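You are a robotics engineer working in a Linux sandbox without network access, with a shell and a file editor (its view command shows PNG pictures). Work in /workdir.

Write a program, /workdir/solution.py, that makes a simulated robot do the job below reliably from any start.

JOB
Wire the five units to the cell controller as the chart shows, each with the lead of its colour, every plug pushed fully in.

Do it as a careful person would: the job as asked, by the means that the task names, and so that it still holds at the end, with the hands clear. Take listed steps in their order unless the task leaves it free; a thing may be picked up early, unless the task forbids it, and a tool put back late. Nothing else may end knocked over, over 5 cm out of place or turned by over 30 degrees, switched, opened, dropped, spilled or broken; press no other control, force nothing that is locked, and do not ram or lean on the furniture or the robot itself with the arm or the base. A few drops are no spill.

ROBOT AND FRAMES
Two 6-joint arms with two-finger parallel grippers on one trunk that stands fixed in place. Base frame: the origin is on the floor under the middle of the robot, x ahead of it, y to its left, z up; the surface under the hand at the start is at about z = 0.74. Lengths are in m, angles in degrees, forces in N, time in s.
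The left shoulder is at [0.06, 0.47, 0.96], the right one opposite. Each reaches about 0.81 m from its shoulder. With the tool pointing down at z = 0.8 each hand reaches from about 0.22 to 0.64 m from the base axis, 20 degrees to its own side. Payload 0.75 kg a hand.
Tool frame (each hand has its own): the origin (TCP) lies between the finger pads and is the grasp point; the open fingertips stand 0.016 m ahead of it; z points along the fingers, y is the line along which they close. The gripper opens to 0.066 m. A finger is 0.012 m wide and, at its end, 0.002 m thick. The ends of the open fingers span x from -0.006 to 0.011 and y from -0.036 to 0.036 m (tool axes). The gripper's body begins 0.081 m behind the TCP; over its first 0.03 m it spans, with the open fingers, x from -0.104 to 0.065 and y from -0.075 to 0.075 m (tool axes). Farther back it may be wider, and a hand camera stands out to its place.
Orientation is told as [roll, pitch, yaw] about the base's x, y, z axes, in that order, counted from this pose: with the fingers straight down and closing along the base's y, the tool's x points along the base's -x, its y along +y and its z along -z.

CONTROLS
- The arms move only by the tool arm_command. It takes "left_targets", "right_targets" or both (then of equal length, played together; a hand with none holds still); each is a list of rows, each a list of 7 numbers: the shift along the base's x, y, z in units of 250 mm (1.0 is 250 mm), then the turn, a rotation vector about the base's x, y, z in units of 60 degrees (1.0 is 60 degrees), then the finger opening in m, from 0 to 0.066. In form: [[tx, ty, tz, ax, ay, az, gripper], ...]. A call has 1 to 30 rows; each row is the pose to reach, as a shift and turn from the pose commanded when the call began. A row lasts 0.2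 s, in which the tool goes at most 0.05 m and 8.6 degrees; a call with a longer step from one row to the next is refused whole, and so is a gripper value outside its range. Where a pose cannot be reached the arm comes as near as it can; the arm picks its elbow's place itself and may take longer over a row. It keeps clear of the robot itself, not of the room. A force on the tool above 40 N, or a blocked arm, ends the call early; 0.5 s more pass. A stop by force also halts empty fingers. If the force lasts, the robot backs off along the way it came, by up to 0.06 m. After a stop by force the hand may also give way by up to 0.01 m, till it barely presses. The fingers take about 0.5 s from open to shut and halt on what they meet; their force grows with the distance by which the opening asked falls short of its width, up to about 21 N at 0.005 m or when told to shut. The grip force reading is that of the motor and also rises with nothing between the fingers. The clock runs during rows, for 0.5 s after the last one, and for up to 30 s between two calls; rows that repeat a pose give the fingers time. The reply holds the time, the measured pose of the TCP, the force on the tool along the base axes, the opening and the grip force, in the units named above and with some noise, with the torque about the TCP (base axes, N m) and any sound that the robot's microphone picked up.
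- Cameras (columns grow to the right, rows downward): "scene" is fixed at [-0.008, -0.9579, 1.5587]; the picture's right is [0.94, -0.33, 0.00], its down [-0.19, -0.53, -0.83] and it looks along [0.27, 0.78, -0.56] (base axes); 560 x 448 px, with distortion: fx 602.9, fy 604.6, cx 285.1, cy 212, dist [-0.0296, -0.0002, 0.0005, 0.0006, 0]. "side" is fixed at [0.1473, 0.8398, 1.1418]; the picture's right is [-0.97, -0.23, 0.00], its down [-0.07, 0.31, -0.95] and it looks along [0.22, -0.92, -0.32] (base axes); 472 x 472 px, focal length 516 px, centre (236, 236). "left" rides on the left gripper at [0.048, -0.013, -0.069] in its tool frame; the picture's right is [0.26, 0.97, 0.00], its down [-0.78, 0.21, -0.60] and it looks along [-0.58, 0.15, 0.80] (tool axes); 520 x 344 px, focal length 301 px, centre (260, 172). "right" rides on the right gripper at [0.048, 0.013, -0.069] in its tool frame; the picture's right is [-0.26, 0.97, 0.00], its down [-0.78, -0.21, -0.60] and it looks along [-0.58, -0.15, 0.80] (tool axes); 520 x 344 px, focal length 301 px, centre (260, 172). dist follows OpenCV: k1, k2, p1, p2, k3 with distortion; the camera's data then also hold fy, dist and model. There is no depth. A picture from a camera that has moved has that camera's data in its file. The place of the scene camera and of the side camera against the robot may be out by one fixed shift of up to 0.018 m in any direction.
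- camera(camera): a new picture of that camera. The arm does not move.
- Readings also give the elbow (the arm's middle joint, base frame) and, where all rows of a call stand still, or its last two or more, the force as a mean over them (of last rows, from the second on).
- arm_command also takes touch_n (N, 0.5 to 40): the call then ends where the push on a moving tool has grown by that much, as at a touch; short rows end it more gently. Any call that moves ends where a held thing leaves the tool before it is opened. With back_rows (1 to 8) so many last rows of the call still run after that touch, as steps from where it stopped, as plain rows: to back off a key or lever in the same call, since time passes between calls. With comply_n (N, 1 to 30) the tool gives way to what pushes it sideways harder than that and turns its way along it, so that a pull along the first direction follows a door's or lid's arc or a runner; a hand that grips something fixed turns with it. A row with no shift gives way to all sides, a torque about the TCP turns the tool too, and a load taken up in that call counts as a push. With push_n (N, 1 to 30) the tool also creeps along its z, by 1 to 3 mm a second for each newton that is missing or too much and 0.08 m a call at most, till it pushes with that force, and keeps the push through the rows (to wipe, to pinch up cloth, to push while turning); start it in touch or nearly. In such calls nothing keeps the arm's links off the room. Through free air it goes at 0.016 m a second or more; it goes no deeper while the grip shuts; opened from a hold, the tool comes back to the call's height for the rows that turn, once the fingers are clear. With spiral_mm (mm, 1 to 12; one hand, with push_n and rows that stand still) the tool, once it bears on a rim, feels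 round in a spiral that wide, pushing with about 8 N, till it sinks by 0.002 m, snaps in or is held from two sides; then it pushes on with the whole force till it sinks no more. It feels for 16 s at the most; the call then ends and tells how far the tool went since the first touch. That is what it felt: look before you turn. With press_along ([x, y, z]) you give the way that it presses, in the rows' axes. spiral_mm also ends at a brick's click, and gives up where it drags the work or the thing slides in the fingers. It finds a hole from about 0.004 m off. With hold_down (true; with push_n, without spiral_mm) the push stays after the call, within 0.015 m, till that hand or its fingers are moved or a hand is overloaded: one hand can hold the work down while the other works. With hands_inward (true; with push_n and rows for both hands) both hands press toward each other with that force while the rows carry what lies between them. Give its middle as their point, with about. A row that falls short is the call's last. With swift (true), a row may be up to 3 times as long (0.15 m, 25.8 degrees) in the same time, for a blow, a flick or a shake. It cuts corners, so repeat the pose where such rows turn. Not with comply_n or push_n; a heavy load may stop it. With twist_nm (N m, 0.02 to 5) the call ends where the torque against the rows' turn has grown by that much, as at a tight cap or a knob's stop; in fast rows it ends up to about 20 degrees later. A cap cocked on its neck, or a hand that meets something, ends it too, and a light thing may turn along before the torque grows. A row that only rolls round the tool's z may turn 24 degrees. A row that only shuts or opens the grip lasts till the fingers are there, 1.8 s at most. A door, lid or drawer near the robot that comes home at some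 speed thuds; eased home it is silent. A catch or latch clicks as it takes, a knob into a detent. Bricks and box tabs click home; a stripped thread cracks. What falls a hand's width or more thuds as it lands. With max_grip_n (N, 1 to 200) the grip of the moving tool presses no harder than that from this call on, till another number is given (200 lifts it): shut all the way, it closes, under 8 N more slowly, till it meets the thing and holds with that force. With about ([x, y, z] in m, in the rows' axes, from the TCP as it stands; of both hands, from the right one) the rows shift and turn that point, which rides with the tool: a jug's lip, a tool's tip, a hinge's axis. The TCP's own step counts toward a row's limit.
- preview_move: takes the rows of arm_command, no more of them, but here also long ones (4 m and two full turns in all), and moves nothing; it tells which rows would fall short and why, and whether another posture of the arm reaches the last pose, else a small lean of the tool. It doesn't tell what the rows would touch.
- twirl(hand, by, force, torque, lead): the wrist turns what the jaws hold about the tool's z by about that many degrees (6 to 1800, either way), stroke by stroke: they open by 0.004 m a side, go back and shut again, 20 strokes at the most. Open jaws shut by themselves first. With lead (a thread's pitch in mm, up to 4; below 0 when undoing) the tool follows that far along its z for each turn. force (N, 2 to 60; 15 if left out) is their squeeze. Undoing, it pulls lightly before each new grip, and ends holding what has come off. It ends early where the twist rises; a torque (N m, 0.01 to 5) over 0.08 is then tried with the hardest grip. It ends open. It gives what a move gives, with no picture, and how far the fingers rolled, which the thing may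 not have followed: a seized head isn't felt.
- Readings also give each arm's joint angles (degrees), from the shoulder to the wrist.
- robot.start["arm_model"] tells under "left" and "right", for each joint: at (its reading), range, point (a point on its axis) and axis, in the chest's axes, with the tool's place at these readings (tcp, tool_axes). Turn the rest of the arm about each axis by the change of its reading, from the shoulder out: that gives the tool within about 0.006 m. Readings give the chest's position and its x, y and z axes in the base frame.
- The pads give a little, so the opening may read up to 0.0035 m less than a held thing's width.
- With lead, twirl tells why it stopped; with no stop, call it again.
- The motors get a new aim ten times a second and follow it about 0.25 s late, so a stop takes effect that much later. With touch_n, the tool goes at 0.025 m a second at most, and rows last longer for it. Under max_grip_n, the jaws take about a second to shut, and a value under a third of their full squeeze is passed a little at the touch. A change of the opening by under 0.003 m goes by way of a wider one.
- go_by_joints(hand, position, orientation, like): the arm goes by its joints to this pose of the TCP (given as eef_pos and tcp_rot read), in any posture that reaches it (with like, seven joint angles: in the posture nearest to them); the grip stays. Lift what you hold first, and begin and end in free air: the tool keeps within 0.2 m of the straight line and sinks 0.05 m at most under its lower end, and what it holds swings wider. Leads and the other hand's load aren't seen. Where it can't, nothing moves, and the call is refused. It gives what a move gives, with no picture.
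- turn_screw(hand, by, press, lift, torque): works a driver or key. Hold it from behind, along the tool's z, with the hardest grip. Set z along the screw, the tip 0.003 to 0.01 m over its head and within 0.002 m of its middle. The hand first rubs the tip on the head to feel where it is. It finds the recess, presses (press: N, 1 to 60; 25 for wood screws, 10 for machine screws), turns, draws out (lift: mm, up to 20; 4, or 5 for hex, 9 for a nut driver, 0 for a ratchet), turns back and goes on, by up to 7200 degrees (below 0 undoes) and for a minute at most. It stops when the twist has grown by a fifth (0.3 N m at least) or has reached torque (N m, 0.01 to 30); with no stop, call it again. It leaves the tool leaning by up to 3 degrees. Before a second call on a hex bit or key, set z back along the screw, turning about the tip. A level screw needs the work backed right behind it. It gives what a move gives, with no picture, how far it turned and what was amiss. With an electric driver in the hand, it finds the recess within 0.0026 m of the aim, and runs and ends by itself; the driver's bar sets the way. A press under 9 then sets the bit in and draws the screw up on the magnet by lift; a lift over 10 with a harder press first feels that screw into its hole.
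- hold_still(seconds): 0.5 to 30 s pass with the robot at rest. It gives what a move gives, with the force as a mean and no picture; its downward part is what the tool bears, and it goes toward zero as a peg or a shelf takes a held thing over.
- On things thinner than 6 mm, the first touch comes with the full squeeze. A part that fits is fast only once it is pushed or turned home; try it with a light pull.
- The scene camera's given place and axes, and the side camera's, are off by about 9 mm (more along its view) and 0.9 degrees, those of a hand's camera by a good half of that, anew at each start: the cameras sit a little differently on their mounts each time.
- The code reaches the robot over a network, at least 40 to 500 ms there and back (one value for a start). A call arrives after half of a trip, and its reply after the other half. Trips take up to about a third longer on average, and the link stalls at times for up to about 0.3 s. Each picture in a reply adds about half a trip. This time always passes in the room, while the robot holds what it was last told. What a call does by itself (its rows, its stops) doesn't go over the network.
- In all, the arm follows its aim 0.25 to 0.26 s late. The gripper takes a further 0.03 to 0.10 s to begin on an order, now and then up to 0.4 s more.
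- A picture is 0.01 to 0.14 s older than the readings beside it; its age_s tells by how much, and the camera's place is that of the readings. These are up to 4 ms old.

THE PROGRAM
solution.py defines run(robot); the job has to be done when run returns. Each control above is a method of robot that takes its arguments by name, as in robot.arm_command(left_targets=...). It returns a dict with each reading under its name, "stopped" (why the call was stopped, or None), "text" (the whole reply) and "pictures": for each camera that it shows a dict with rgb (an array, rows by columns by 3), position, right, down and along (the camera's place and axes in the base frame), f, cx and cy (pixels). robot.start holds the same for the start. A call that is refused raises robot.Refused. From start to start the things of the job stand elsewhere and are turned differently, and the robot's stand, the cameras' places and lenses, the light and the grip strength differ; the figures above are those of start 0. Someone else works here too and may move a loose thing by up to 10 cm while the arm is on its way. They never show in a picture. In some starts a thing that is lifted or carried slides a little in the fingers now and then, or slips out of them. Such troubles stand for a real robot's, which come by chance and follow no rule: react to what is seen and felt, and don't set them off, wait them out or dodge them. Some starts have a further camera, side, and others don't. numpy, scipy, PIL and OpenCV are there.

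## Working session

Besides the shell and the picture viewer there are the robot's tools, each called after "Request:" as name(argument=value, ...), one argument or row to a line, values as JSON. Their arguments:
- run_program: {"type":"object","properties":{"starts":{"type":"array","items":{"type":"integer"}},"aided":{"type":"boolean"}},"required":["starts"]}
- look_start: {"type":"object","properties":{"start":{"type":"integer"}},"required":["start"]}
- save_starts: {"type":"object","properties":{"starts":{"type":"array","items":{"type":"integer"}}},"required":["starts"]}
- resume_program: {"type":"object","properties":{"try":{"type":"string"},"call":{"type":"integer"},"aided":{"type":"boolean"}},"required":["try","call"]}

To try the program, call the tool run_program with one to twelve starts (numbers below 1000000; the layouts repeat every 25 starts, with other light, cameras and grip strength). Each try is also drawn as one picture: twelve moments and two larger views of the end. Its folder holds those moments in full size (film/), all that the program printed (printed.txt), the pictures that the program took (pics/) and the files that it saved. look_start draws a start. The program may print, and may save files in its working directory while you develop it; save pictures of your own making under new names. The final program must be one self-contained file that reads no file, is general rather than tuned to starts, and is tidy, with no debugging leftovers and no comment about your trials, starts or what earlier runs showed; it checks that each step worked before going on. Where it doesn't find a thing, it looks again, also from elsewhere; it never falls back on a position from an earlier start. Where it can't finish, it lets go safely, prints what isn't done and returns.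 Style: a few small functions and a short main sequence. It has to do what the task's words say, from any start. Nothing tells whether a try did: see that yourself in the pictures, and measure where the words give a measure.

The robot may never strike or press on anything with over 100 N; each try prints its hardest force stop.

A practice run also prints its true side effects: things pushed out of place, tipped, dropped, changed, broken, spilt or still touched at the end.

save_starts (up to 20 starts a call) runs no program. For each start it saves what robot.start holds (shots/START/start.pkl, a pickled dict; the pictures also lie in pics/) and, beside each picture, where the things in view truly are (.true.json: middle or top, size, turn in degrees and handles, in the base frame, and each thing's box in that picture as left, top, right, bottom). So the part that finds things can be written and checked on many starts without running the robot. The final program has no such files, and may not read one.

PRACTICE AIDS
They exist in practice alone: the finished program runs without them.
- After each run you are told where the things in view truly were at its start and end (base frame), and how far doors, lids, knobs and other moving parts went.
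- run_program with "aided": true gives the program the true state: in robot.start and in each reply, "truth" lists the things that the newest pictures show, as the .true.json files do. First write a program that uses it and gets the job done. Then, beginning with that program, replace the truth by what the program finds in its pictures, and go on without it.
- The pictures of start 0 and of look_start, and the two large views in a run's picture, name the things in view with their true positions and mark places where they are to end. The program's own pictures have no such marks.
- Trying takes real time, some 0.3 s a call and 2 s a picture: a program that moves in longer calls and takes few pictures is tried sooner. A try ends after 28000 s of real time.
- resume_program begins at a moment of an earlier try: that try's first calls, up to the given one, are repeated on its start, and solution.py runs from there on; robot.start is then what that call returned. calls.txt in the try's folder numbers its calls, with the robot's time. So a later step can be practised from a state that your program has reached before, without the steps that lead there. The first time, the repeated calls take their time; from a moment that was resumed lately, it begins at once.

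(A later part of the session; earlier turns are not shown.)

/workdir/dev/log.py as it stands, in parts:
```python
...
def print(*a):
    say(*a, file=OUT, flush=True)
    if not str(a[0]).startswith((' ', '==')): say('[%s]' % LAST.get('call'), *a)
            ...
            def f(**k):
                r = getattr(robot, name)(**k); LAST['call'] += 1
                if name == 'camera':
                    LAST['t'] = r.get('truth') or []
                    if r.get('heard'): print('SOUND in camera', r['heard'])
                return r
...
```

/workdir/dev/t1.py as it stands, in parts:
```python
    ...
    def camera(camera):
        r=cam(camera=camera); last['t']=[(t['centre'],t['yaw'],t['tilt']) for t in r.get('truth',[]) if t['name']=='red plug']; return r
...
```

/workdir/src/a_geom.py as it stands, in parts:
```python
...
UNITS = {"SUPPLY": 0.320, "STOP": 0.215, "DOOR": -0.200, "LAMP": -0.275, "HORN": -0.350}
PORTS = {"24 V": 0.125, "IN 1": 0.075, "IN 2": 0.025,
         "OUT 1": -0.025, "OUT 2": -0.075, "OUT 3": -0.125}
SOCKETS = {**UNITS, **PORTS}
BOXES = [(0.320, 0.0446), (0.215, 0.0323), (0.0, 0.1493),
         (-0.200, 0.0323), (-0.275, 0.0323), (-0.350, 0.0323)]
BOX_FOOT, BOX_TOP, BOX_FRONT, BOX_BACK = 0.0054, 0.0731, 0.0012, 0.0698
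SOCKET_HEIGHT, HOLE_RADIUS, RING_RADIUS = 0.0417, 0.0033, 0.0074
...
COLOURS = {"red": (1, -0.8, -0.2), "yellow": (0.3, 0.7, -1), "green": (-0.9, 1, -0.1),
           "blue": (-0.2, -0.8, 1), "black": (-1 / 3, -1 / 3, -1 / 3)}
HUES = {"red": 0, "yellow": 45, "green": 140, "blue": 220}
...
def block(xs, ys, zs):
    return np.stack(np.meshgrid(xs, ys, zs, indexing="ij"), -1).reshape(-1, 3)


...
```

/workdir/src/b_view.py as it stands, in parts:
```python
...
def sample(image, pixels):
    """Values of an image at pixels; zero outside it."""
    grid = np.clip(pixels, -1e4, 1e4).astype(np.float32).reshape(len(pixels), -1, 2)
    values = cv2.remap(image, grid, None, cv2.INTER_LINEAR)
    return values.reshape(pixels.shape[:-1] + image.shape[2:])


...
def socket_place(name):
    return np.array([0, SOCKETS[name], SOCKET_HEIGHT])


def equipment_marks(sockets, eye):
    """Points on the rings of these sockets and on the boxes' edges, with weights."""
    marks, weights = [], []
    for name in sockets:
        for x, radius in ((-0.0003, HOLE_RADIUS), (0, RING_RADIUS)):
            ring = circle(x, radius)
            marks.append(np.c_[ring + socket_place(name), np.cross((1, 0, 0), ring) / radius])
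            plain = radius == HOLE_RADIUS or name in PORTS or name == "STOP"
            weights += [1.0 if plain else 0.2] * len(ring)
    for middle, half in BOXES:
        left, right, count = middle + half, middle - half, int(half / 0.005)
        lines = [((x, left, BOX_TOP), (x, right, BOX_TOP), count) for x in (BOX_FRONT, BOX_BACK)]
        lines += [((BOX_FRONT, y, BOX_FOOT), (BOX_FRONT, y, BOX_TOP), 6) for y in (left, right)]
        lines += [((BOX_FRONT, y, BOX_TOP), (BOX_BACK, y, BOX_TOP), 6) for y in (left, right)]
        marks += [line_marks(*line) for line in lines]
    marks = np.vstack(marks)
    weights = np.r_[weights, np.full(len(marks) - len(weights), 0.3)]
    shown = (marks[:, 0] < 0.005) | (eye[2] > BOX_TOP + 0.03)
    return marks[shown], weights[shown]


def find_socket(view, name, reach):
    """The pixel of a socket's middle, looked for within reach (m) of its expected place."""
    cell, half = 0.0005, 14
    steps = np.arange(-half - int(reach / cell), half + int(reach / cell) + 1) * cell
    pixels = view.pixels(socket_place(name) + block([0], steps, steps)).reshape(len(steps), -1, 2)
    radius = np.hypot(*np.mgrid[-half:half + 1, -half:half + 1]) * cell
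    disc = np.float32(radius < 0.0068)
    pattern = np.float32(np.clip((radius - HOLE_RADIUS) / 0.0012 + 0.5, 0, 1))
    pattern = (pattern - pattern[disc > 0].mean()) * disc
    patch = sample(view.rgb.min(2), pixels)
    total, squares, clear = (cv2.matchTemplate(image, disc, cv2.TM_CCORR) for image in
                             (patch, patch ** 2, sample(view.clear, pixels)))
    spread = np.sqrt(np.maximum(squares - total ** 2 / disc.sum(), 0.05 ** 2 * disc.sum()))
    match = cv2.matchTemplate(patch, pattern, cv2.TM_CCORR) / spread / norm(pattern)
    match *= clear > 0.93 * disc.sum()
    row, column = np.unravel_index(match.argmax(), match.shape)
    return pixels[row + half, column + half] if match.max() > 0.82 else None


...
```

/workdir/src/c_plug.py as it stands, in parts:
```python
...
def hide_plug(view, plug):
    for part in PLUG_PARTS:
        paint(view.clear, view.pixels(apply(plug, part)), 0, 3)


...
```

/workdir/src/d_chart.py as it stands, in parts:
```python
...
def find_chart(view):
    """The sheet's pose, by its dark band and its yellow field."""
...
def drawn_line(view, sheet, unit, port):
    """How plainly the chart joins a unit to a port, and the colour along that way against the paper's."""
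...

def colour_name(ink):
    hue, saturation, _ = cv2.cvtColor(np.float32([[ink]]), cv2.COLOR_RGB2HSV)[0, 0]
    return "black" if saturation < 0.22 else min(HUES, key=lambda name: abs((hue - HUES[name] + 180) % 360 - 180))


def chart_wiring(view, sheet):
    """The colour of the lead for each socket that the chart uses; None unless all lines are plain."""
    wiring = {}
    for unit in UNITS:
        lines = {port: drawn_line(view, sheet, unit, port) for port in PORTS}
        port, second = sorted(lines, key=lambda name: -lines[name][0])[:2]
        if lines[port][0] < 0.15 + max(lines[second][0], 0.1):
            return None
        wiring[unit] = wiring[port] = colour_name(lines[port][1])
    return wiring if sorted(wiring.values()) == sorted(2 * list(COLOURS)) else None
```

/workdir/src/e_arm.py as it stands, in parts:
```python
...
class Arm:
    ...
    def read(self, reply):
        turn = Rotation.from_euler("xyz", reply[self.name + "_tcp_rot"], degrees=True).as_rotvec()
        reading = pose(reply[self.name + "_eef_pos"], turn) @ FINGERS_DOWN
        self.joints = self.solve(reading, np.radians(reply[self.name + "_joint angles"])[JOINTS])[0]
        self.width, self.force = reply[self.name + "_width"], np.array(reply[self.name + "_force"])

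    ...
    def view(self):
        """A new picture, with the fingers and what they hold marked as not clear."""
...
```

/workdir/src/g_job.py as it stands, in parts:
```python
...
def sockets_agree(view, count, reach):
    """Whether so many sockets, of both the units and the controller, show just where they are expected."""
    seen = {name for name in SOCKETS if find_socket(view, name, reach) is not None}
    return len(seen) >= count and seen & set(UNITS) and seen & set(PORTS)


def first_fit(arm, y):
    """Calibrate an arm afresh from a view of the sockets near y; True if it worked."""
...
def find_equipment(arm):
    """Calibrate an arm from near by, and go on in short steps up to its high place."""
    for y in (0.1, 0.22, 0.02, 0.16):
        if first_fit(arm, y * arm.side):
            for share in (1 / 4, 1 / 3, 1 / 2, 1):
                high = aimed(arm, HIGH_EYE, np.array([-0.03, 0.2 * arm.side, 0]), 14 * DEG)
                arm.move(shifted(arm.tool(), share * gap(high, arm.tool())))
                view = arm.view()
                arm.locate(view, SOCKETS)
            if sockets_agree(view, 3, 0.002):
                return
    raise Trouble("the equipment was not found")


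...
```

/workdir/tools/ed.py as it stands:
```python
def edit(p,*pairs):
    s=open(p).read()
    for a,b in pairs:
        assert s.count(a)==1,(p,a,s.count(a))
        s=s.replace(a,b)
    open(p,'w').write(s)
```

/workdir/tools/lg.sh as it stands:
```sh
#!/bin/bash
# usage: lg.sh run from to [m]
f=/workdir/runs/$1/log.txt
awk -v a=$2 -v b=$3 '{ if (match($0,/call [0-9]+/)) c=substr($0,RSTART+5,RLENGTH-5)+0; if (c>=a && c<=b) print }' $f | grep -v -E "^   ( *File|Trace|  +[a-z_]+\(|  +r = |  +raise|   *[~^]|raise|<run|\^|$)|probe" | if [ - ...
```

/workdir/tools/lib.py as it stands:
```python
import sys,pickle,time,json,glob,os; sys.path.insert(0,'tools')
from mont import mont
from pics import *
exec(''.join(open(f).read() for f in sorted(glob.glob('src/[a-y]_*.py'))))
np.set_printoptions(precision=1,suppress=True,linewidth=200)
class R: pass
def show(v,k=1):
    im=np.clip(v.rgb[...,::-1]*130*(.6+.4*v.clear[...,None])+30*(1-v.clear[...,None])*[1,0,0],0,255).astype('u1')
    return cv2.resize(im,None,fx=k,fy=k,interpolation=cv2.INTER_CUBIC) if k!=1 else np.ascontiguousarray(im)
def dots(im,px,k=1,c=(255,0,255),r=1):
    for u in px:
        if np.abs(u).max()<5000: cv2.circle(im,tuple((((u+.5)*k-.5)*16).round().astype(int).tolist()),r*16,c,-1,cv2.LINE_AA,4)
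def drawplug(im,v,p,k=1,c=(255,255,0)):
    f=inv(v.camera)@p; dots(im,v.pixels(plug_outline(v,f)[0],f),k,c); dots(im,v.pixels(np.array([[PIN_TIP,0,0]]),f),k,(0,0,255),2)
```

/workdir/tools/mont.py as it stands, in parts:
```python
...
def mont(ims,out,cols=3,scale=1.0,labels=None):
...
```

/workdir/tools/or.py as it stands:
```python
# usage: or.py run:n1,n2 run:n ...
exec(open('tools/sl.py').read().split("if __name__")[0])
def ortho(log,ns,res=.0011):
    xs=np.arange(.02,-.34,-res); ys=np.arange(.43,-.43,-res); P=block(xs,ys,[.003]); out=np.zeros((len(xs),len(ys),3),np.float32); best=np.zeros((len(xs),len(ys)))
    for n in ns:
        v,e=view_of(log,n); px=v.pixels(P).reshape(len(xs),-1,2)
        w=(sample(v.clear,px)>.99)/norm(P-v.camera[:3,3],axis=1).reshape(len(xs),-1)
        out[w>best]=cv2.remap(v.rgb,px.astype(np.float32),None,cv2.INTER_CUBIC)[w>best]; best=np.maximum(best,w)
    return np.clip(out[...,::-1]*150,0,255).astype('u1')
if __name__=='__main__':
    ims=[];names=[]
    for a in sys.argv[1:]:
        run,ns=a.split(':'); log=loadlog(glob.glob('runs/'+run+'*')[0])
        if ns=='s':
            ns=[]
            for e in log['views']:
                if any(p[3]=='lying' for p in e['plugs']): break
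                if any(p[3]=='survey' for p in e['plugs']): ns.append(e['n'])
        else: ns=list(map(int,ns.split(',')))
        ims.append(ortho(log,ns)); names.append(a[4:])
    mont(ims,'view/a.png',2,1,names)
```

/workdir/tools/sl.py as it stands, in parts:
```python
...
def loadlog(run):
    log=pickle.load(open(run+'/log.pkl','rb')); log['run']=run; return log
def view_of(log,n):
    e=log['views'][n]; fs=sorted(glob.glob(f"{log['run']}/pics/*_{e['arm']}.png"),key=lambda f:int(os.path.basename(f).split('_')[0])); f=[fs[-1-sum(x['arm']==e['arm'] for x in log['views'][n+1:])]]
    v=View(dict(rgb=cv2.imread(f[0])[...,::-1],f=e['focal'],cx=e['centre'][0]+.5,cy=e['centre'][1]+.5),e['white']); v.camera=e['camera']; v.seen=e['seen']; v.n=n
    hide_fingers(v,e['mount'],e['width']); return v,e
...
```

View /workdir/view/a.png

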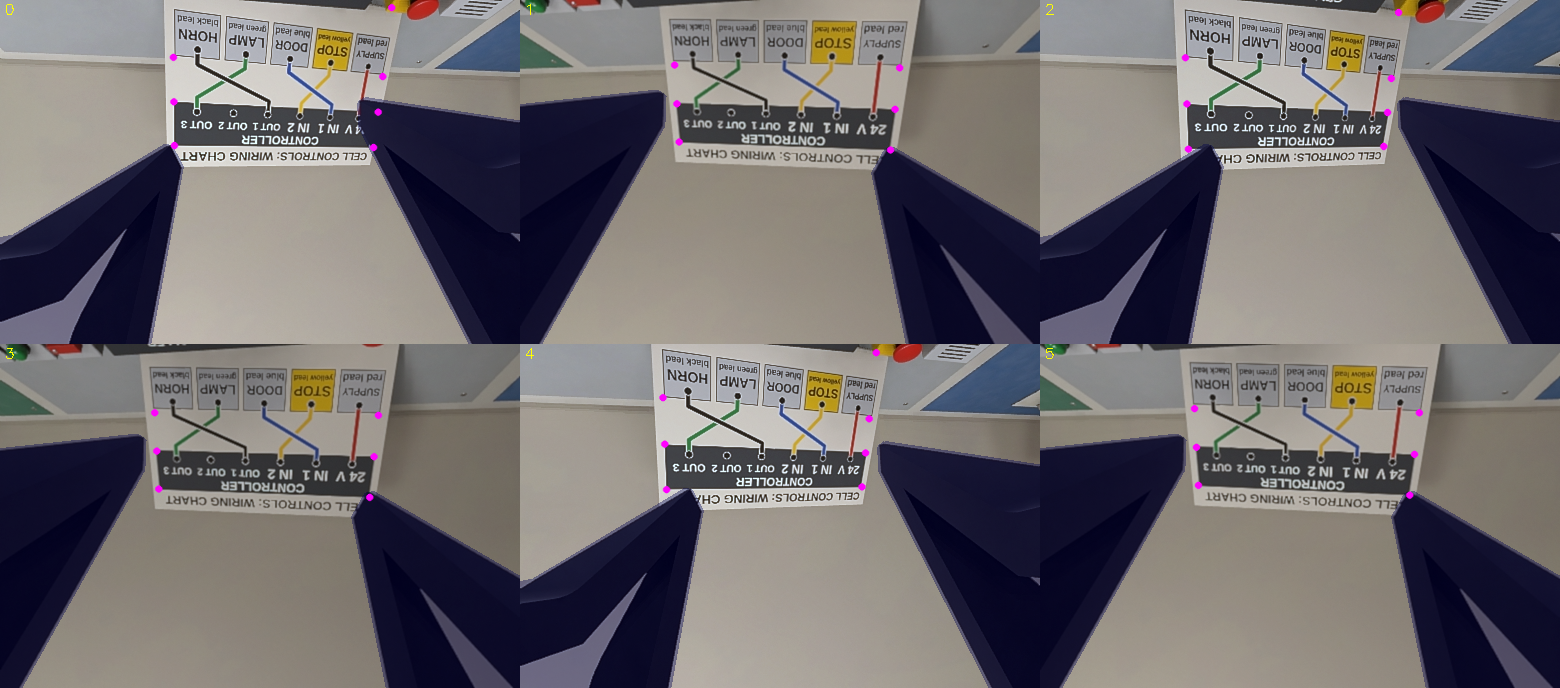

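```bash
cd /workdir && cat > /tmp/c.py <<'EOF'
exec(open('tools/sl.py').read().split("if __name__")[0])
import re
res=[]
for run in sorted(glob.glob('runs/01[678]_*')):
    log=loadlog(run); V=log['views']
    for i in range(min(len(V),30)):
        if V[i]['camera'][2,2]>-0.62 and V[i]['camera'][2,3]>0.33:
            v,e=view_of(log,i); s=find_chart(v); w={'SUPPLY':'24 V','STOP':'IN 2','DOOR':'IN 1','LAMP':'OUT 3','HORN':'OUT 1'}
            r=[drawn_line(v,s,u,p) for u,p in w.items()]
            if min(x[0] for x in r)>.3: res.append([x[1] for x in r]); print(run[-3:],i,*[(x[1]*100).round().astype(int) for x in r],chart_wiring(v,s) is not None) if run[-3:] in('129','139') or chart_wiring(v,s) is None else 0
res=np.array(res); print(len(res)); ch=res.max(2)-res.min(2); print(ch.min(0)*100,ch.max(0)*100); print(res.mean(0)*100)
EOF
python /tmp/c.py
```

```text
108 10 [76 41 39] [90 76 26] [23 34 70] [26 57 33] [18 16 14] False
118 11 [71 22 18] [99 82 24] [24 37 76] [24 59 34] [20 17 15] False
129 11 [77 33 30] [99 84 34] [28 38 72] [29 55 34] [23 20 17] False
129 12 [65 25 20] [93 78 28] [24 35 68] [26 59 34] [20 17 14] False
129 13 [77 33 29] [98 83 32] [27 37 71] [29 55 33] [21 19 15] False
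129 14 [66 25 21] [94 79 29] [24 36 71] [26 59 34] [20 17 14] False
129 15 [76 32 28] [99 83 35] [27 37 72] [30 55 34] [21 19 15] False
139 4 [78 26 23] [98 82 33] [31 38 71] [38 58 38] [29 25 21] False
139 5 [76 28 24] [99 84 37] [32 39 71] [39 58 40] [29 25 21] False
37
[27.3 47.8 38.2 18.9  0.2] [56.6 76.9 56.2 36.4  8.3]
[[72.9 30.4 27.5]
 [96.1 81.3 31.3]
 [25.4 37.1 72.9]
 [26.7 57.  35.2]
 [19.9 18.7 17.1]]
```

```bash
cd /workdir && cat > /tmp/f.py <<'EOF'
exec(open('tools/sl.py').read().split("if __name__")[0])
def match_map(view,name,reach,blur):
    cell, half = 0.0005, 14
    steps = np.arange(-half - int(reach / cell), half + int(reach / cell) + 1) * cell
    pixels = view.pixels(socket_place(name) + block([0], steps, steps)).reshape(len(steps), -1, 2)
    radius = np.hypot(*np.mgrid[-half:half + 1, -half:half + 1]) * cell
    disc = np.float32(radius < 0.0068)
    if not blur: pattern = np.float32(np.clip((radius - HOLE_RADIUS) / 0.0012 + 0.5, 0, 1))
    else:
        R=np.hypot(*np.mgrid[-30:31,-30:31])*cell
        out=0.15 if name in PORTS or name=='STOP' else 0.7
        pattern=np.float32(np.interp(R,[HOLE_RADIUS-.0003,HOLE_RADIUS+.0003,RING_RADIUS-.0003,RING_RADIUS+.0003],[0,1,1,out]))
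        m=len(steps)//2; J=np.array([pixels[m+1,m]-pixels[m,m],pixels[m,m+1]-pixels[m,m]])
        sig=np.minimum(blur/norm(J,axis=1),8)
        pattern=cv2.GaussianBlur(pattern,(0,0),sigmaX=sig[1],sigmaY=sig[0])[16:-16,16:-16]
    pattern = (pattern - pattern[disc > 0].mean()) * disc
    patch = sample(view.rgb.min(2), pixels)
    total, squares, clear = (cv2.matchTemplate(image, disc, cv2.TM_CCORR) for image in (patch, patch ** 2, sample(view.clear, pixels)))
    spread = np.sqrt(np.maximum(squares - total ** 2 / disc.sum(), 0.05 ** 2 * disc.sum()))
    match = cv2.matchTemplate(patch, pattern, cv2.TM_CCORR) / spread / norm(pattern)
    return match*(clear > 0.93 * disc.sum())
rows=[]
for run in sorted(glob.glob('runs/01[78]_*')):
    log=loadlog(run); V=log['views']
    for i in range(min(len(V),12)):
        if len(V[i]['seen'])<1 or V[i]['plugs'] or (run.endswith('139') and i<2): continue
        v,e=view_of(log,i)
        for name in SOCKETS:
            r=[]
            for b in (0,0.7,1.0):
                M=match_map(v,name,0.02,b); c=len(M)//2; t=M[c-3:c+4,c-3:c+4].max(); F=M.copy(); F[c-8:c+9,c-8:c+9]=0; r+=[t,F.max()]
            if r[0]>0: rows.append([int(run[-3:]),norm(v.camera[:3,3]-socket_place(name)),name in PORTS or name=='STOP']+r)
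rows=np.array(rows); print(len(rows))
for lo,hi in ((0,.33),(.33,.42),(.42,.5),(.5,1)):
  for k in (0,1):
    s=rows[(rows[:,1]>lo)&(rows[:,1]<=hi)&(rows[:,2]==k)]
    if len(s): print(lo,k,len(s),*['T%s F%s'%((np.percentile(s[:,3+2*j],[5,25,50])*100).round(),(np.percentile(s[:,4+2*j],[90,100])*100).round()) for j in range(3)])
s=rows[rows[:,0]==139]; print([(s[:,3+2*j]>.82).mean() for j in range(3)])
EOF
python /tmp/f.py
```

```text
1262
0 0 10 T[96. 97. 97.] F[51. 53.] T[98. 98. 98.] F[52. 55.] T[98. 98. 98.] F[53. 55.]
0 1 16 T[94. 95. 96.] F[49. 52.] T[97. 98. 98.] F[52. 55.] T[96. 97. 97.] F[54. 56.]
0.33 0 246 T[93. 95. 95.] F[58. 67.] T[97. 97. 98.] F[60. 71.] T[94. 97. 97.] F[62. 75.]
0.33 1 454 T[89. 93. 94.] F[52. 62.] T[95. 96. 97.] F[55. 61.] T[92. 95. 96.] F[57. 68.]
0.42 0 122 T[92. 93. 94.] F[63. 69.] T[96. 97. 97.] F[67. 76.] T[94. 95. 96.] F[70. 80.]
0.42 1 297 T[81. 89. 91.] F[52. 59.] T[89. 94. 95.] F[57. 63.] T[86. 91. 93.] F[61. 69.]
0.5 0 50 T[77. 86. 91.] F[64. 77.] T[84. 90. 95.] F[70. 84.] T[85. 90. 95.] F[74. 86.]
0.5 1 67 T[70. 82. 86.] F[51. 63.] T[74. 88. 92.] F[51. 63.] T[74. 88. 91.] F[53. 62.]
[np.float64(0.7777777777777778), np.float64(0.9444444444444444), np.float64(0.9583333333333334)]
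```

```bash
cd /workdir && cat > /tmp/f2.py <<'EOF'
exec(open('/tmp/f.py').read().split("rows=[]")[0])
rows=[]; near=[]
for run in sorted(glob.glob('runs/01[78]_*')):
    log=loadlog(run); V=log['views']
    for i,e in enumerate(V):
        ps=[p for p in e['plugs'] if p[3]=='seated' and p[2]>.5]
        if ps:
            v,_=view_of(log,i)
            for p in ps:
                name=min(SOCKETS,key=lambda n:abs(SOCKETS[n]-p[1][1,3])); rows.append([match_map(v,name,.004,b).max() for b in (0,.7)])
        elif e['held'] is not None and e['seen'] and i%5==0:
            v,_=view_of(log,i); hide_plug(v,v.camera@inv(e['mount'])@e['held'])
            for name in e['seen']:
                r=[]
                for b in (0,.7):
                    M=match_map(v,name,0.008,b); c=len(M)//2; t=M[c-3:c+4,c-3:c+4].max(); r+=[t]
                near.append(r)
print(len(rows),np.percentile(rows,[50,99,100],axis=0).T*100); print(len(near),np.percentile(near,[0,1,5,50],axis=0).T*100)
EOF
python /tmp/f2.py
```

```text
273 [[42.6 57.1 58.4]
 [44.1 56.6 57.6]]
137 [[76.6 80.5 92.  97.4]
 [77.1 80.5 91.3 97.4]]
```

```bash
cd /workdir && cat > /tmp/e.py <<'EOF'
exec(open('tools/ed.py').read())
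edit('src/b_view.py',
('''def find_socket(view, name, reach):
    """The pixel of a socket's middle, looked for within reach (m) of its expected place."""
    cell, half = 0.0005, 14
    steps = np.arange(-half - int(reach / cell), half + int(reach / cell) + 1) * cell
    pixels = view.pixels(socket_place(name) + block([0], steps, steps)).reshape(len(steps), -1, 2)
    radius = np.hypot(*np.mgrid[-half:half + 1, -half:half + 1]) * cell
    disc = np.float32(radius < 0.0068)
    pattern = np.float32(np.clip((radius - HOLE_RADIUS) / 0.0012 + 0.5, 0, 1))
    pattern = (pattern - pattern[disc > 0].mean()) * disc
''','''def socket_pattern(view, name, cell, half):
    """A socket's dark hole and bright ring on a grid, blurred as in this picture; and the disc that counts."""
    radius = np.hypot(*np.mgrid[-2 * half:2 * half + 1, -2 * half:2 * half + 1]) * cell
    edges = np.repeat([HOLE_RADIUS, RING_RADIUS], 2) + np.tile([-0.0003, 0.0003], 2)
    pattern = np.float32(np.interp(radius, edges, [0, 1, 1, 0.15 if name in ON_DARK else 0.7]))
    steps = view.pixels(socket_place(name) + cell * np.eye(3)[1:]) - view.pixels(socket_place(name))
    blur = 0.7 / np.maximum(norm(steps, axis=1), 0.09)
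    pattern = cv2.GaussianBlur(pattern, (0, 0), sigmaX=blur[1], sigmaY=blur[0])[half:-half, half:-half]
    disc = np.float32(radius[half:-half, half:-half] < 0.0068)
    return (pattern - pattern[disc > 0].mean()) * disc, disc


def find_socket(view, name, reach):
    """The pixel of a socket's middle, looked for within reach (m) of its expected place."""
    cell, half = 0.0005, 14
    steps = np.arange(-half - int(reach / cell), half + int(reach / cell) + 1) * cell
    pixels = view.pixels(socket_place(name) + block([0], steps, steps)).reshape(len(steps), -1, 2)
    pattern, disc = socket_pattern(view, name, cell, half)
'''),
('''if match.max() > 0.82 else None''','''if match.max() > 0.84 else None'''),
('''            plain = radius == HOLE_RADIUS or name in PORTS or name == "STOP"
            weights += [1.0 if plain else 0.2] * len(ring)
''','''            weights += [1.0 if radius == HOLE_RADIUS or name in ON_DARK else 0.2] * len(ring)
'''))
edit('src/a_geom.py',
('''SOCKETS = {**UNITS, **PORTS}
''','''SOCKETS = {**UNITS, **PORTS}
ON_DARK = {*PORTS, "STOP"}
'''))
edit('src/d_chart.py',
('''def colour_name(ink):
    hue, saturation, _ = cv2.cvtColor(np.float32([[ink]]), cv2.COLOR_RGB2HSV)[0, 0]
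    return "black" if saturation < 0.22 else min(HUES, key=lambda name: abs((hue - HUES[name] + 180) % 360 - 180))


''',''),
('''    wiring = {}
    for unit in UNITS:''','''    ports, inks = [], []
    for unit in UNITS:'''),
('''        if lines[port][0] < 0.15 + max(lines[second][0], 0.1):
            return None
        wiring[unit] = wiring[port] = colour_name(lines[port][1])
    return wiring if sorted(wiring.values()) == sorted(2 * list(COLOURS)) else None
''','''        if lines[port][0] < 0.15 + max(lines[second][0], 0.1) or port in ports:
            return None
        ports.append(port)
        inks.append(lines[port][1])
    colours = max(permutations(COLOURS), key=lambda names: np.vdot(inks, [COLOURS[name] for name in names]))
    return dict(zip([*UNITS, *ports], 2 * colours))
'''))
edit('src/g_job.py',
('''    for y in (0.1, 0.22, 0.02, 0.16):
        if first_fit(arm, y * arm.side):
            for share in (1 / 4, 1 / 3, 1 / 2, 1):
''','''    for y in (0.1, 0.02, 0.16, -0.05, 0.06, 0.22):
        if first_fit(arm, y * arm.side):
            agreed = 0
            for share in (1 / 4, 1 / 3, 1 / 2, 1):
'''),
('''            if sockets_agree(view, 3, 0.002):
                return
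''','''                agreed += sockets_agree(view, 3, 0.002)
            if agreed >= 2:
                return
'''),
('''    return len(seen) >= count and seen & set(UNITS) and seen & set(PORTS)''','''    return bool(len(seen) >= count and seen & set(UNITS) and seen & set(PORTS))'''))
EOF
python /tmp/e.py; sed -i 's/print(run\[-3:\].*$/print(run[-3:],i,chart_wiring(v,s)) if chart_wiring(v,s)!={"SUPPLY":"red","24 V":"red","STOP":"yellow","IN 2":"yellow","DOOR":"blue","IN 1":"blue","LAMP":"green","OUT 3":"green","HORN":"black","OUT 1":"black"} else 0/' /tmp/c.py; python /tmp/c.py | head -5; tools/lg.sh 018_start138 0 660 | grep -E "^(==|Try|STOP|SOUND|CHECK)" | grep -v "next_job\|enter\|push_home\|recover" | cut -c1-190
```

```text
37
[27.3 47.8 38.2 18.9  0.2] [56.6 76.9 56.2 36.4  8.3]
[[72.9 30.4 27.5]
 [96.1 81.3 31.3]
 [25.4 37.1 72.9]
== first_fit t=5 call 1 left 6
== first_fit t=19 call 11 right -6
== read_chart t=32 call 21
== order ('yellow', 'green', 'black', 'blue', 'red')
== job OUT 1 None loose red(-96 172 -18) red(-122 107 -22) yel(-126 -111 -26) yel(-156 -174 -26) gre(-109 -280 31) gre(-71 -339 29) blu(-84 309 25) blu(-54 246 24) bla(-35 -73 28) bla(-68 -1
== pick t=62 call 32 right ('black', [-69.0, -11.0, 28.0]) 30 0
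== draw_out t=84 call 44 right black -1
== plug_in t=84 call 44 right OUT 1 30 20
== job 24 V None loose red(-96 172 -19) red(-122 107 -21) yel(-156 -174 -26) yel(-126 -111 -26) gre(-109 -280 31) gre(-71 -339 29) blu(-84 309 25) blu(-52 246 23) bla(-36 -73 27)
== pick t=111 call 63 left ('red', [-122.0, 108.0, -22.0]) 17 0
== draw_out t=130 call 74 left red 7
== plug_in t=130 call 74 left 24 V 17 0
== job STOP 0.08499999999999999 loose red(-96 172 -19) yel(-126 -109 -24) yel(-156 -173 -23) gre(-108 -279 30) gre(-71 -339 30) blu(-84 309 25) blu(-52 246 23) bla(-35 -73 28)
== put_aside t=156 call 93 ('yellow', [-126.0, -110.0, -24.0]) STOP 5
== pick t=163 call 95 left ('yellow', [-126.0, -110.0, -24.0]) 36 0
Trying again: another lead was caught with the yellow plug
== job STOP 0.08499999999999999 loose red(-96 172 -19) yel(-119 -99 -23) yel(-156 -173 -23) gre(-108 -279 30) gre(-71 -339 30) blu(-84 309 25) blu(-52 246 23) bla(-34 -72 20)
== put_aside t=196 call 116 ('yellow', [-120.0, -100.0, -23.0]) STOP 5
== pick t=202 call 118 left ('yellow', [-120.0, -100.0, -23.0]) 36 1
Trying again: another lead was caught with the yellow plug
== job STOP 0.08499999999999999 loose red(-96 172 -19) yel(-125 -112 -23) yel(-156 -173 -23) gre(-108 -279 30) gre(-71 -339 29) blu(-84 309 25) blu(-52 246 23) bla(-34 -72 20)
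== put_aside t=240 call 142 ('yellow', [-125.0, -113.0, -23.0]) STOP 5
== pick t=246 call 144 left ('yellow', [-125.0, -113.0, -23.0]) 36 2
Trying again: another lead was caught with the yellow plug
== job STOP 0.08499999999999999 loose red(-96 172 -19) yel(-118 -101 -22) yel(-156 -173 -23) gre(-108 -279 30) gre(-71 -339 30) blu(-84 309 25) blu(-52 246 23) bla(-34 -72 20)
== pull_back t=280 call 165 ('yellow', [-118.0, -101.0, -22.0])
Trying again: the yellow plug had to be moved by its lead
== job IN 2 None loose red(-96 172 -19) yel(-165 -69 -23) yel(-156 -173 -23) gre(-108 -279 29) gre(-71 -339 30) blu(-84 309 25) blu(-52 246 23) bla(-34 -72 19)
== pick t=308 call 177 right ('yellow', [-157.0, -173.0, -24.0]) 30 0
== draw_out t=330 call 188 right yellow 1
== plug_in t=334 call 189 right IN 2 30 30
== job OUT 3 None loose red(-96 172 -19) yel(-165 -70 -57) gre(-108 -279 30) gre(-71 -339 29) blu(-84 309 25) blu(-52 246 23) bla(-34 -72 20)
== pick t=358 call 206 right ('green', [-108.0, -280.0, 31.0]) 17 0
== draw_out t=377 call 217 right green -7
== plug_in t=377 call 217 right OUT 3 17 10
== job LAMP None loose red(-96 172 -19) yel(-165 -70 -57) gre(-70 -338 7) blu(-84 309 25) blu(-52 246 23) bla(-34 -72 20)
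== pick t=403 call 235 right ('green', [-70.0, -338.0, 7.0]) 17 0
== draw_out t=421 call 246 right green -16
== plug_in t=421 call 246 right LAMP 17 0
== job HORN None loose red(-95 175 -23) yel(-165 -70 -57) blu(-83 310 28) blu(-52 246 23) bla(-34 -72 19)
== pick t=448 call 265 right ('black', [-35.0, -73.0, 20.0]) 30 0
== draw_out t=468 call 276 right black -20
== plug_in t=468 call 276 right HORN 30 -10
== job DOOR 0.015 loose red(-95 173 -23) yel(-165 -70 -57) blu(-84 309 25) blu(-54 246 22)
== put_aside t=495 call 295 ('blue', [-54.0, 247.0, 23.0]) DOOR 1
== pick t=502 call 297 left ('blue', [-54.0, 247.0, 23.0]) 24 0
== draw_out t=521 call 308 left blue 1
== set_down t=521 call 308 left blue [-150.    29.     7.5    0.     0.    25. ]
== job IN 1 None loose red(-99 124 35) yel(-165 -70 -57) blu(-84 309 25) blu(-146 17 5)
== pick t=535 call 317 left ('blue', [-85.0, 310.0, 26.0]) 17 0
== draw_out t=553 call 328 left blue 4
== plug_in t=553 call 328 left IN 1 17 0
== job DOOR None loose red(-99 124 33) yel(-145 -101 -77) blu(-146 16 5)
== pick t=579 call 346 right ('blue', [-147.0, 17.0, 5.0]) 30 0
Trying again: the blue plug could not be gripped
== job DOOR None loose red(-100 124 32) yel(-145 -102 -76) blu(-145 16 2)
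== pick t=609 call 362 right ('blue', [-145.0, 16.0, 3.0]) 30 1
STOP stopped in row 2 (right hand): the held thing left the tool; the commanded pose is now the measured one
Trying again: the blue plug could not be gripped
== job DOOR None loose red(-100 124 29) yel(-145 -103 -76) blu(-143 15 0)
== pick t=642 call 380 right ('blue', [-144.0, 16.0, -1.0]) 30 2
Trying again: the blue plug could not be gripped
== job DOOR None loose red(-101 125 33) yel(-145 -102 -76) blu(-144 14 -2)
== pull_back t=670 call 395 ('blue', [-144.0, 14.0, -2.0])
Trying again: the blue plug had to be moved by its lead
== job SUPPLY None loose red(-117 119 4) yel(-145 -102 -76) blu(-190 83 34)
== pick t=704 call 407 left ('red', [-118.0, 119.0, 5.0]) 17 0
== draw_out t=723 call 418 left red 18
== plug_in t=723 call 418 left SUPPLY 17 0
== job STOP None loose yel(-147 -90 -77) blu(-190 83 34)
== pick t=751 call 438 left ('yellow', [-148.0, -91.0, -77.0]) 24 4
Trying again: another lead was caught with the yellow plug
== job STOP None loose yel(-138 -87 -76) blu(-190 83 34)
== pick t=785 call 460 left ('yellow', [-138.0, -88.0, -77.0]) 24 5
Trying again: another lead was caught with the yellow plug
SOUND pop
== job STOP None loose yel(-149 -95 -81) blu(-190 83 34)
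== pick t=819 call 481 left ('yellow', [-150.0, -96.0, -81.0]) 24 6
== draw_out t=840 call 495 left yellow 12
== plug_in t=840 call 495 left STOP 24 0
== check_sockets t=863 call 511
CHECKED 0 ['DOOR', 'HORN'] {'OUT 1': 8.2, '24 V': 9.9, 'IN 2': 9.8, 'OUT 3': 8.7, 'LAMP': 9.5, 'HORN': 10.0, 'IN 1': 9.9, 'SUPPLY': 9.4, 'STOP': 8.9}
== push_again t=881 call 520 OUT 1
== push_again t=897 call 530 OUT 3
== job HORN None loose blu(-102 279 -172) bla(-129 -93 -69)
== pick t=916 call 543 right ('black', [-130.0, -94.0, -70.0]) 17 0
== draw_out t=938 call 557 right black -20
== plug_in t=938 call 557 right HORN 17 0
== job DOOR None loose blu(-102 279 -172)
== put_aside t=966 call 576 ('blue', [-102.0, 280.0, -173.0]) DOOR 2
== pick t=971 call 578 left ('blue', [-102.0, 280.0, -173.0]) 17 4
Trying again: the blue plug is not where it was
== job DOOR None loose blu(-102 279 -172)
== put_aside t=991 call 584 ('blue', [-102.0, 280.0, -173.0]) DOOR 2
== pick t=995 call 586 left ('blue', [-102.0, 280.0, -173.0]) 17 5
Trying again: the blue plug is not where it was
== job DOOR None loose blu(-102 279 -172)
== put_aside t=1013 call 591 ('blue', [-102.0, 279.0, -173.0]) DOOR 2
== pick t=1017 call 593 left ('blue', [-102.0, 279.0, -173.0]) 17 6
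Trying again: the blue plug is not where it was
== job DOOR None loose blu(-102 279 -172)
== pull_back t=1049 call 607 ('blue', [-102.0, 280.0, -173.0])
Trying again: the blue lead is out of reach
== job DOOR None loose blu(-102 279 -172)
== put_aside t=1055 call 611 ('blue', [-102.0, 280.0, -173.0]) DOOR 2
== pick t=1059 call 613 left ('blue', [-102.0, 280.0, -173.0]) 17 8
Trying again: the blue plug is not where it was
Trying again: no loose plug was found
```

```bash
cd /workdir && cat tools/hi.py; python tools/hi.py 018_start138 0 20
```

```text
# usage: hi.py run [from to]: the high views as plans, one per job
exec(open('tools/or.py').read().split("if __name__=='__main__':\n    ims")[0].replace("'__main__'","'x'"))
log=loadlog('runs/'+sys.argv[1]); a,b=(list(map(int,sys.argv[2:4]))+[0,9999])[:2] if len(sys.argv)>2 else (0,9999)
groups=[[]]
for e in log['views']:
    if e['camera'][2,3]>.3 and a<=e['call']<=b: groups[-1].append(e['n'])
    elif groups[-1]: groups.append([])
groups=[g for g in groups if g and g[0]>8][:18]
mont([ortho(log,g,.0016) for g in groups],'view/a.png',3,1,['%d c%d'%(g[0],log['views'][g[0]]['call']) for g in groups])Traceback (most recent call last):
  File "/workdir/tools/hi.py", line 9, in <module>
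    mont([ortho(log,g,.0016) for g in groups],'view/a.png',3,1,['%d c%d'%(g[0],log['views'][g[0]]['call']) for g in groups])
    ~~~~^^^^^^^^^^^^^^^^^^^^^^^^^^^^^^^^^^^^^^^^^^^^^^^^^^^^^^^^^^^^^^^^^^^^^^^^^^^^^^^^^^^^^^^^^^^^^^^^^^^^^^^^^^^^^^^^^^^^
  File "/workdir/tools/mont.py", line 4, in mont
    h=max(i.shape[0] for i in ims); w=max(i.shape[1] for i in ims)
ValueError: max() iterable argument is empty
```

View /workdir/view/a.png

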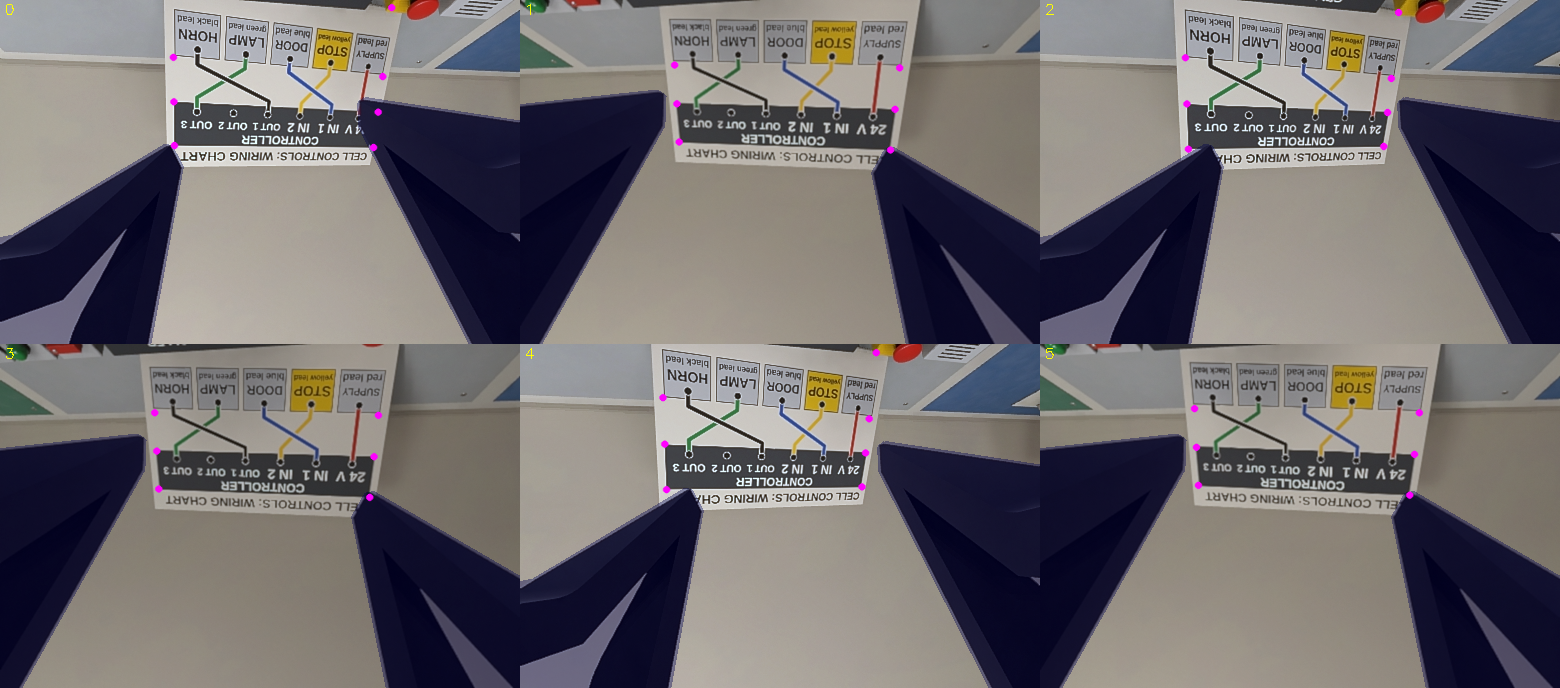

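```bash
cd /workdir && python tools/hi.py 018_start138 20 620
```

```text
(no output)
```

View /workdir/view/a.png

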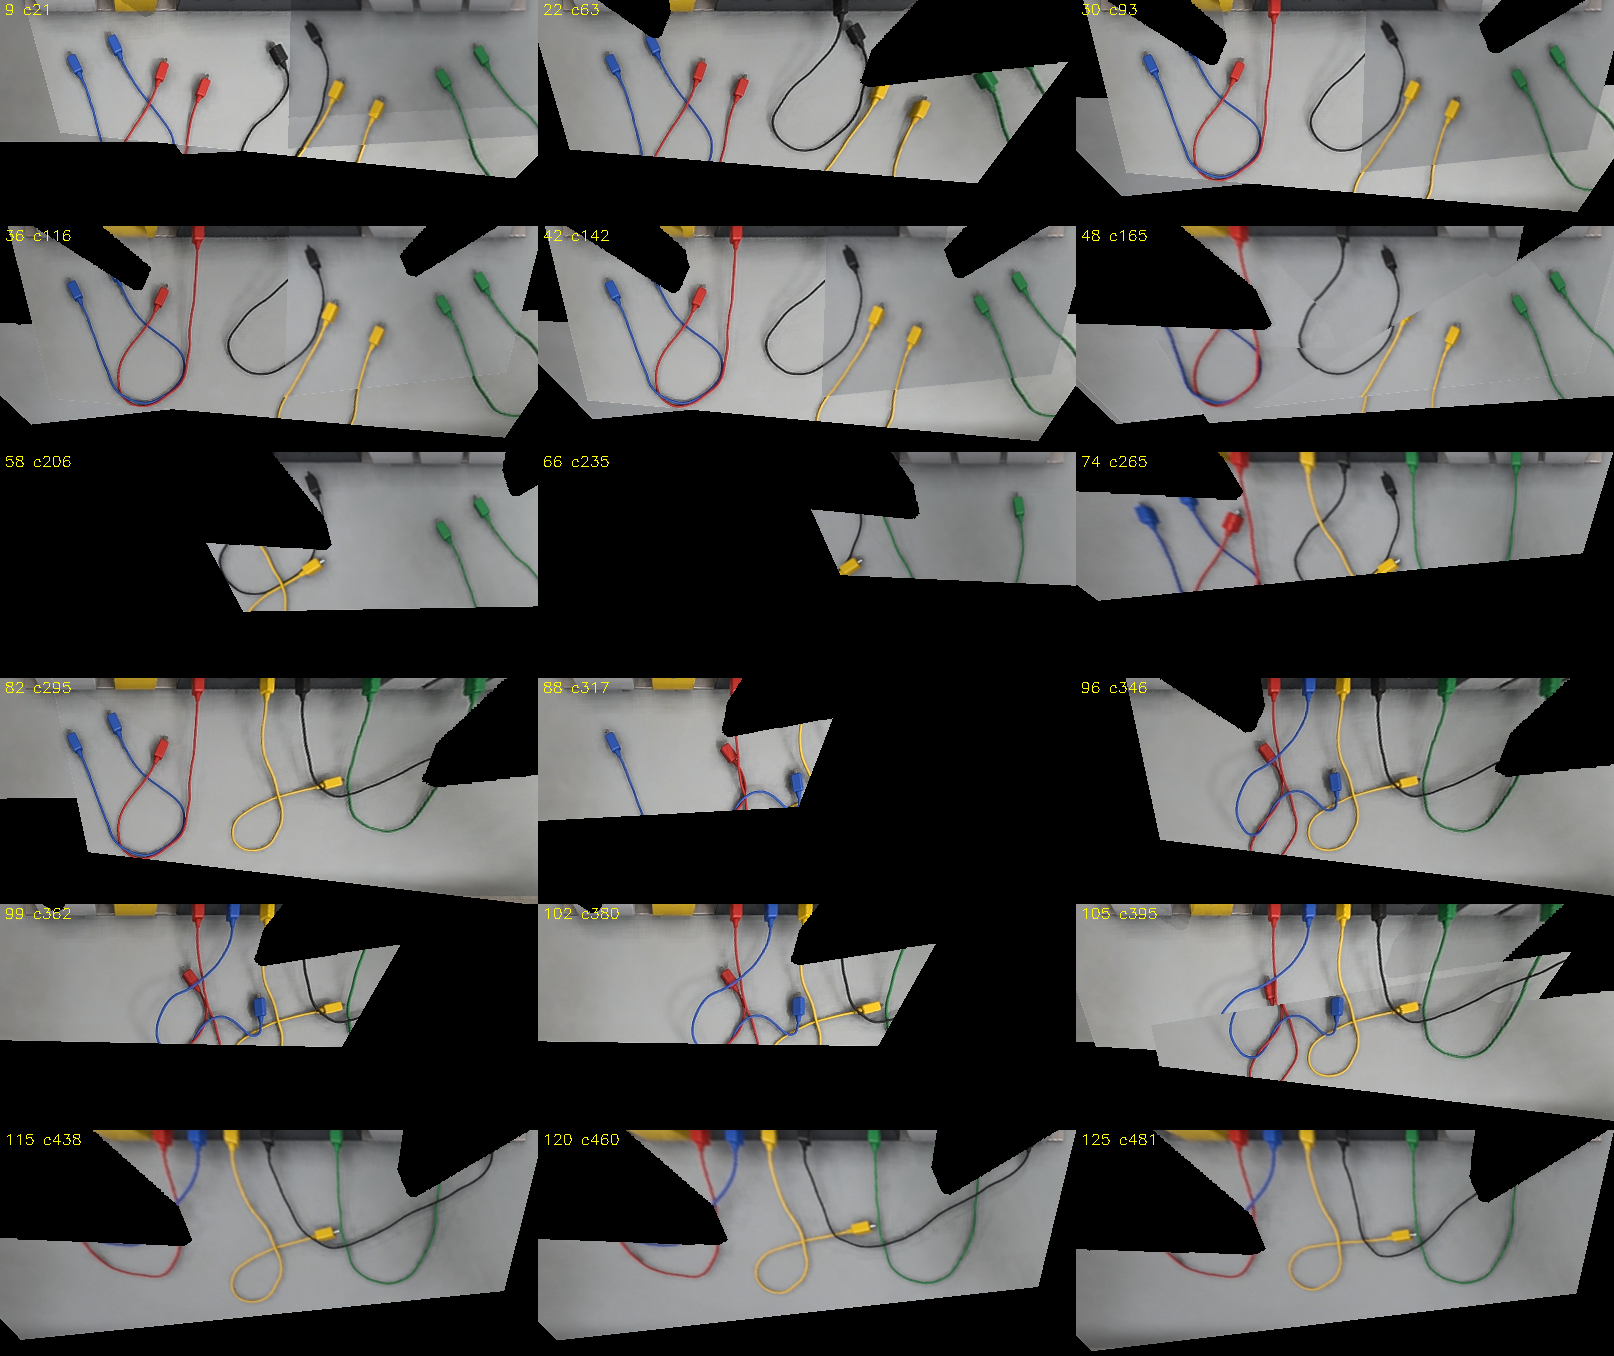

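```bash
cd /workdir && cat > tools/cr.py <<'EOF'
# usage: cr.py run:n,n,a-b ... : crops around the first plug of each view
exec(open('tools/sl.py').read().split("if __name__")[0])
ims=[];names=[]
for a in sys.argv[1:]:
    run,ns=a.split(':'); log=loadlog(glob.glob('runs/'+run.replace('_','_start'))[0])
    for s in ns.split(','):
        p=s.split('-')
        for n in range(int(p[0]),int(p[-1])+1):
            v,e=view_of(log,n); v.clear[:]=1; im=show(v)
            c=v.pixels(e['plugs'][0][1][:3,3]) if e['plugs'] else np.array([260,120]); x=int(np.clip(c[0]-110,0,300)); y=int(np.clip(c[1]-110,0,124))
            ims.append(im[y:y+220,x:x+220]); names.append('%s %d'%(run[-3:],n))
mont(ims,'view/a.png',min(7,len(ims)),1,names)
EOF
python tools/cr.py 018_138:33-35,39-41,45-47,97,98,100,101,103,104,117-119,122-124; tools/lg.sh 018_start138 346 395 m | grep -E "lying|grip 0.0 |Try|STOP"; tools/lg.sh 018_start138 95 165 m | grep -E "look|held|grip 0.0 |Try|STOP" | cut -c1-100
```

```text
   lying blue [-148.1   19.1    8.4  -38.7    0.1    7.3] tip [-124.3   21.9    7.4] 0.92 d [ -1.2   2.6   0.9 -38.6   1.8   2.3]
   lying blue [-147.1   19.1    7.5  -38.6   -0.6    7.2] tip [-123.3   22.     6.8] 0.92 d [  1.   -0.1   0.  -38.5   1.7   0.7]
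     grip 0.0 w 19.2
Trying again: the blue plug could not be gripped
   lying blue [-146.6   18.8    8.2  -45.9    0.5    4.5] tip [-122.6   20.4    7.3] 0.92 d [ -1.3   2.5   0.7 -45.8   1.7   1.8]
   lying blue [-145.3   15.9    7.9   45.5    0.7   -2.8] tip [-121.4   14.9    7.2] 0.91 d [ 1.  -3.   0.4 45.5 -0.8 -6.5]
STOP stopped in row 2 (right hand): the held thing left the tool; the commanded pose is now the measured one
     grip 0.0 w 0.0
Trying again: the blue plug could not be gripped
   lying blue [-145.2   17.8    8.4  -48.6    2.     0.1] tip [-121.2   17.5    7.6] 0.91 d [ -1.4   2.2   0.9 -48.6   1.6   1. ]
   lying blue [-144.8   17.9    8.    40.     1.9   -2.2] tip [-120.8   17.4    7. ] 0.92 d [ 0.4  0.1  0.5 40.   2.2 -1.5]
     grip 0.0 w 19.5
Trying again: the blue plug could not be gripped
 look 31 l call 95 seen 4 corr [ 0.1  0.2 -0.3  0.2  0.   0.3] w 66.0
 look 32 l call 97 seen 1 corr [ 1.   1.  -0.1  0.1 -0.   0.2] w 31.6
 look 33 l call 101 seen 2 corr [ 0.2 -0.4 -0.   0.1 -0.   0. ] w 32.1
     grip 0.0 w 13.6
 look 34 l call 106 seen 1 corr [ 0.6  0.3 -0.2 -0.1  0.  -0.3] w 13.6
   held yellow [-139.1 -102.1   35.8   -0.9    1.5  -25.1] tip [-117.4 -112.3   35.3] 0.88 d [-0.6 -
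 look 35 l call 108 seen 2 corr [-0.2 -0.1 -0.1  0.1  0.1  0. ] w 13.6
   held yellow [-138.3  -85.6   61.5   -1.8   -0.8  -24.8] tip [-116.5  -95.7   61.9] 0.92 d [-0.3 -
Trying again: another lead was caught with the yellow plug
 look 36 r call 116 seen 2 corr [-0.  -0.4  0.2  0.  -0.   0. ] w 65.6
== job STOP 0.08499999999999999 loose red(-96 172 -19) yel(-119 -99 -23) yel(-156 -173 -23) gre(-108
== put_aside t=196 call 116 ('yellow', [-120.0, -100.0, -23.0]) STOP 5
 look 37 l call 118 seen 4 corr [-0.2 -0.4  0.5 -0.1 -0.1  0.1] w 65.6
 look 38 l call 120 seen 1 corr [ 0.3  0.5  0.   0.1 -0.   0.1] w 32.0
 look 39 l call 124 seen 1 corr [-0.5 -0.1 -0.2  0.1 -0.1  0. ] w 31.7
     grip 0.0 w 13.9
 look 40 l call 132 seen 1 corr [ 0.  -0.3 -0.1  0.   0.   0. ] w 13.9
   held yellow [-135.4  -94.3   33.5   -1.3    1.9  -22.2] tip [-113.1 -103.4   32.8] 0.89 d [-0.3 -
 look 41 l call 134 seen 3 corr [ 0.2  0.2 -0.2 -0.1 -0.1 -0.1] w 13.9
   held yellow [-135.1  -77.1   60.2   -2.1    2.2  -22.2] tip [-112.9  -86.2   59.5] 0.94 d [-0.4 -
Trying again: another lead was caught with the yellow plug
 look 42 r call 142 seen 2 corr [ 0.1 -0.1 -0.1  0.  -0.   0. ] w 65.6
== job STOP 0.08499999999999999 loose red(-96 172 -19) yel(-125 -112 -23) yel(-156 -173 -23) gre(-10
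== put_aside t=240 call 142 ('yellow', [-125.0, -113.0, -23.0]) STOP 5
 look 43 l call 144 seen 5 corr [-0.4  0.4  0.5  0.  -0.   0. ] w 65.9
 look 44 l call 146 seen 1 corr [ 0.1  0.4 -0.1  0.1 -0.   0.1] w 31.6
 look 45 l call 150 seen 2 corr [-0.2 -0.6  0.2 -0.1  0.   0. ] w 32.0
     grip 0.0 w 14.1
 look 46 l call 155 seen 1 corr [ 0.4  0.3 -0.2 -0.1  0.  -0.1] w 14.1
   held yellow [-139.5 -102.4   32.    -0.4    1.4  -23.7] tip [-117.5 -112.    31.5] 0.93 d [-0.6 -
 look 47 l call 157 seen 2 corr [ 0.1 -0.  -0.1  0.  -0.  -0. ] w 14.1
   held yellow [-140.1  -87.2   61.1   -1.3    1.7  -23.5] tip [-118.1  -96.7   60.5] 0.94 d [-0.3 -
Trying again: another lead was caught with the yellow plug
 look 48 r call 165 seen 2 corr [-0.1 -0.1 -0.3 -0.  -0.1 -0. ] w 65.6
== job STOP 0.08499999999999999 loose red(-96 172 -19) yel(-118 -101 -22) yel(-156 -173 -23) gre(-10
```

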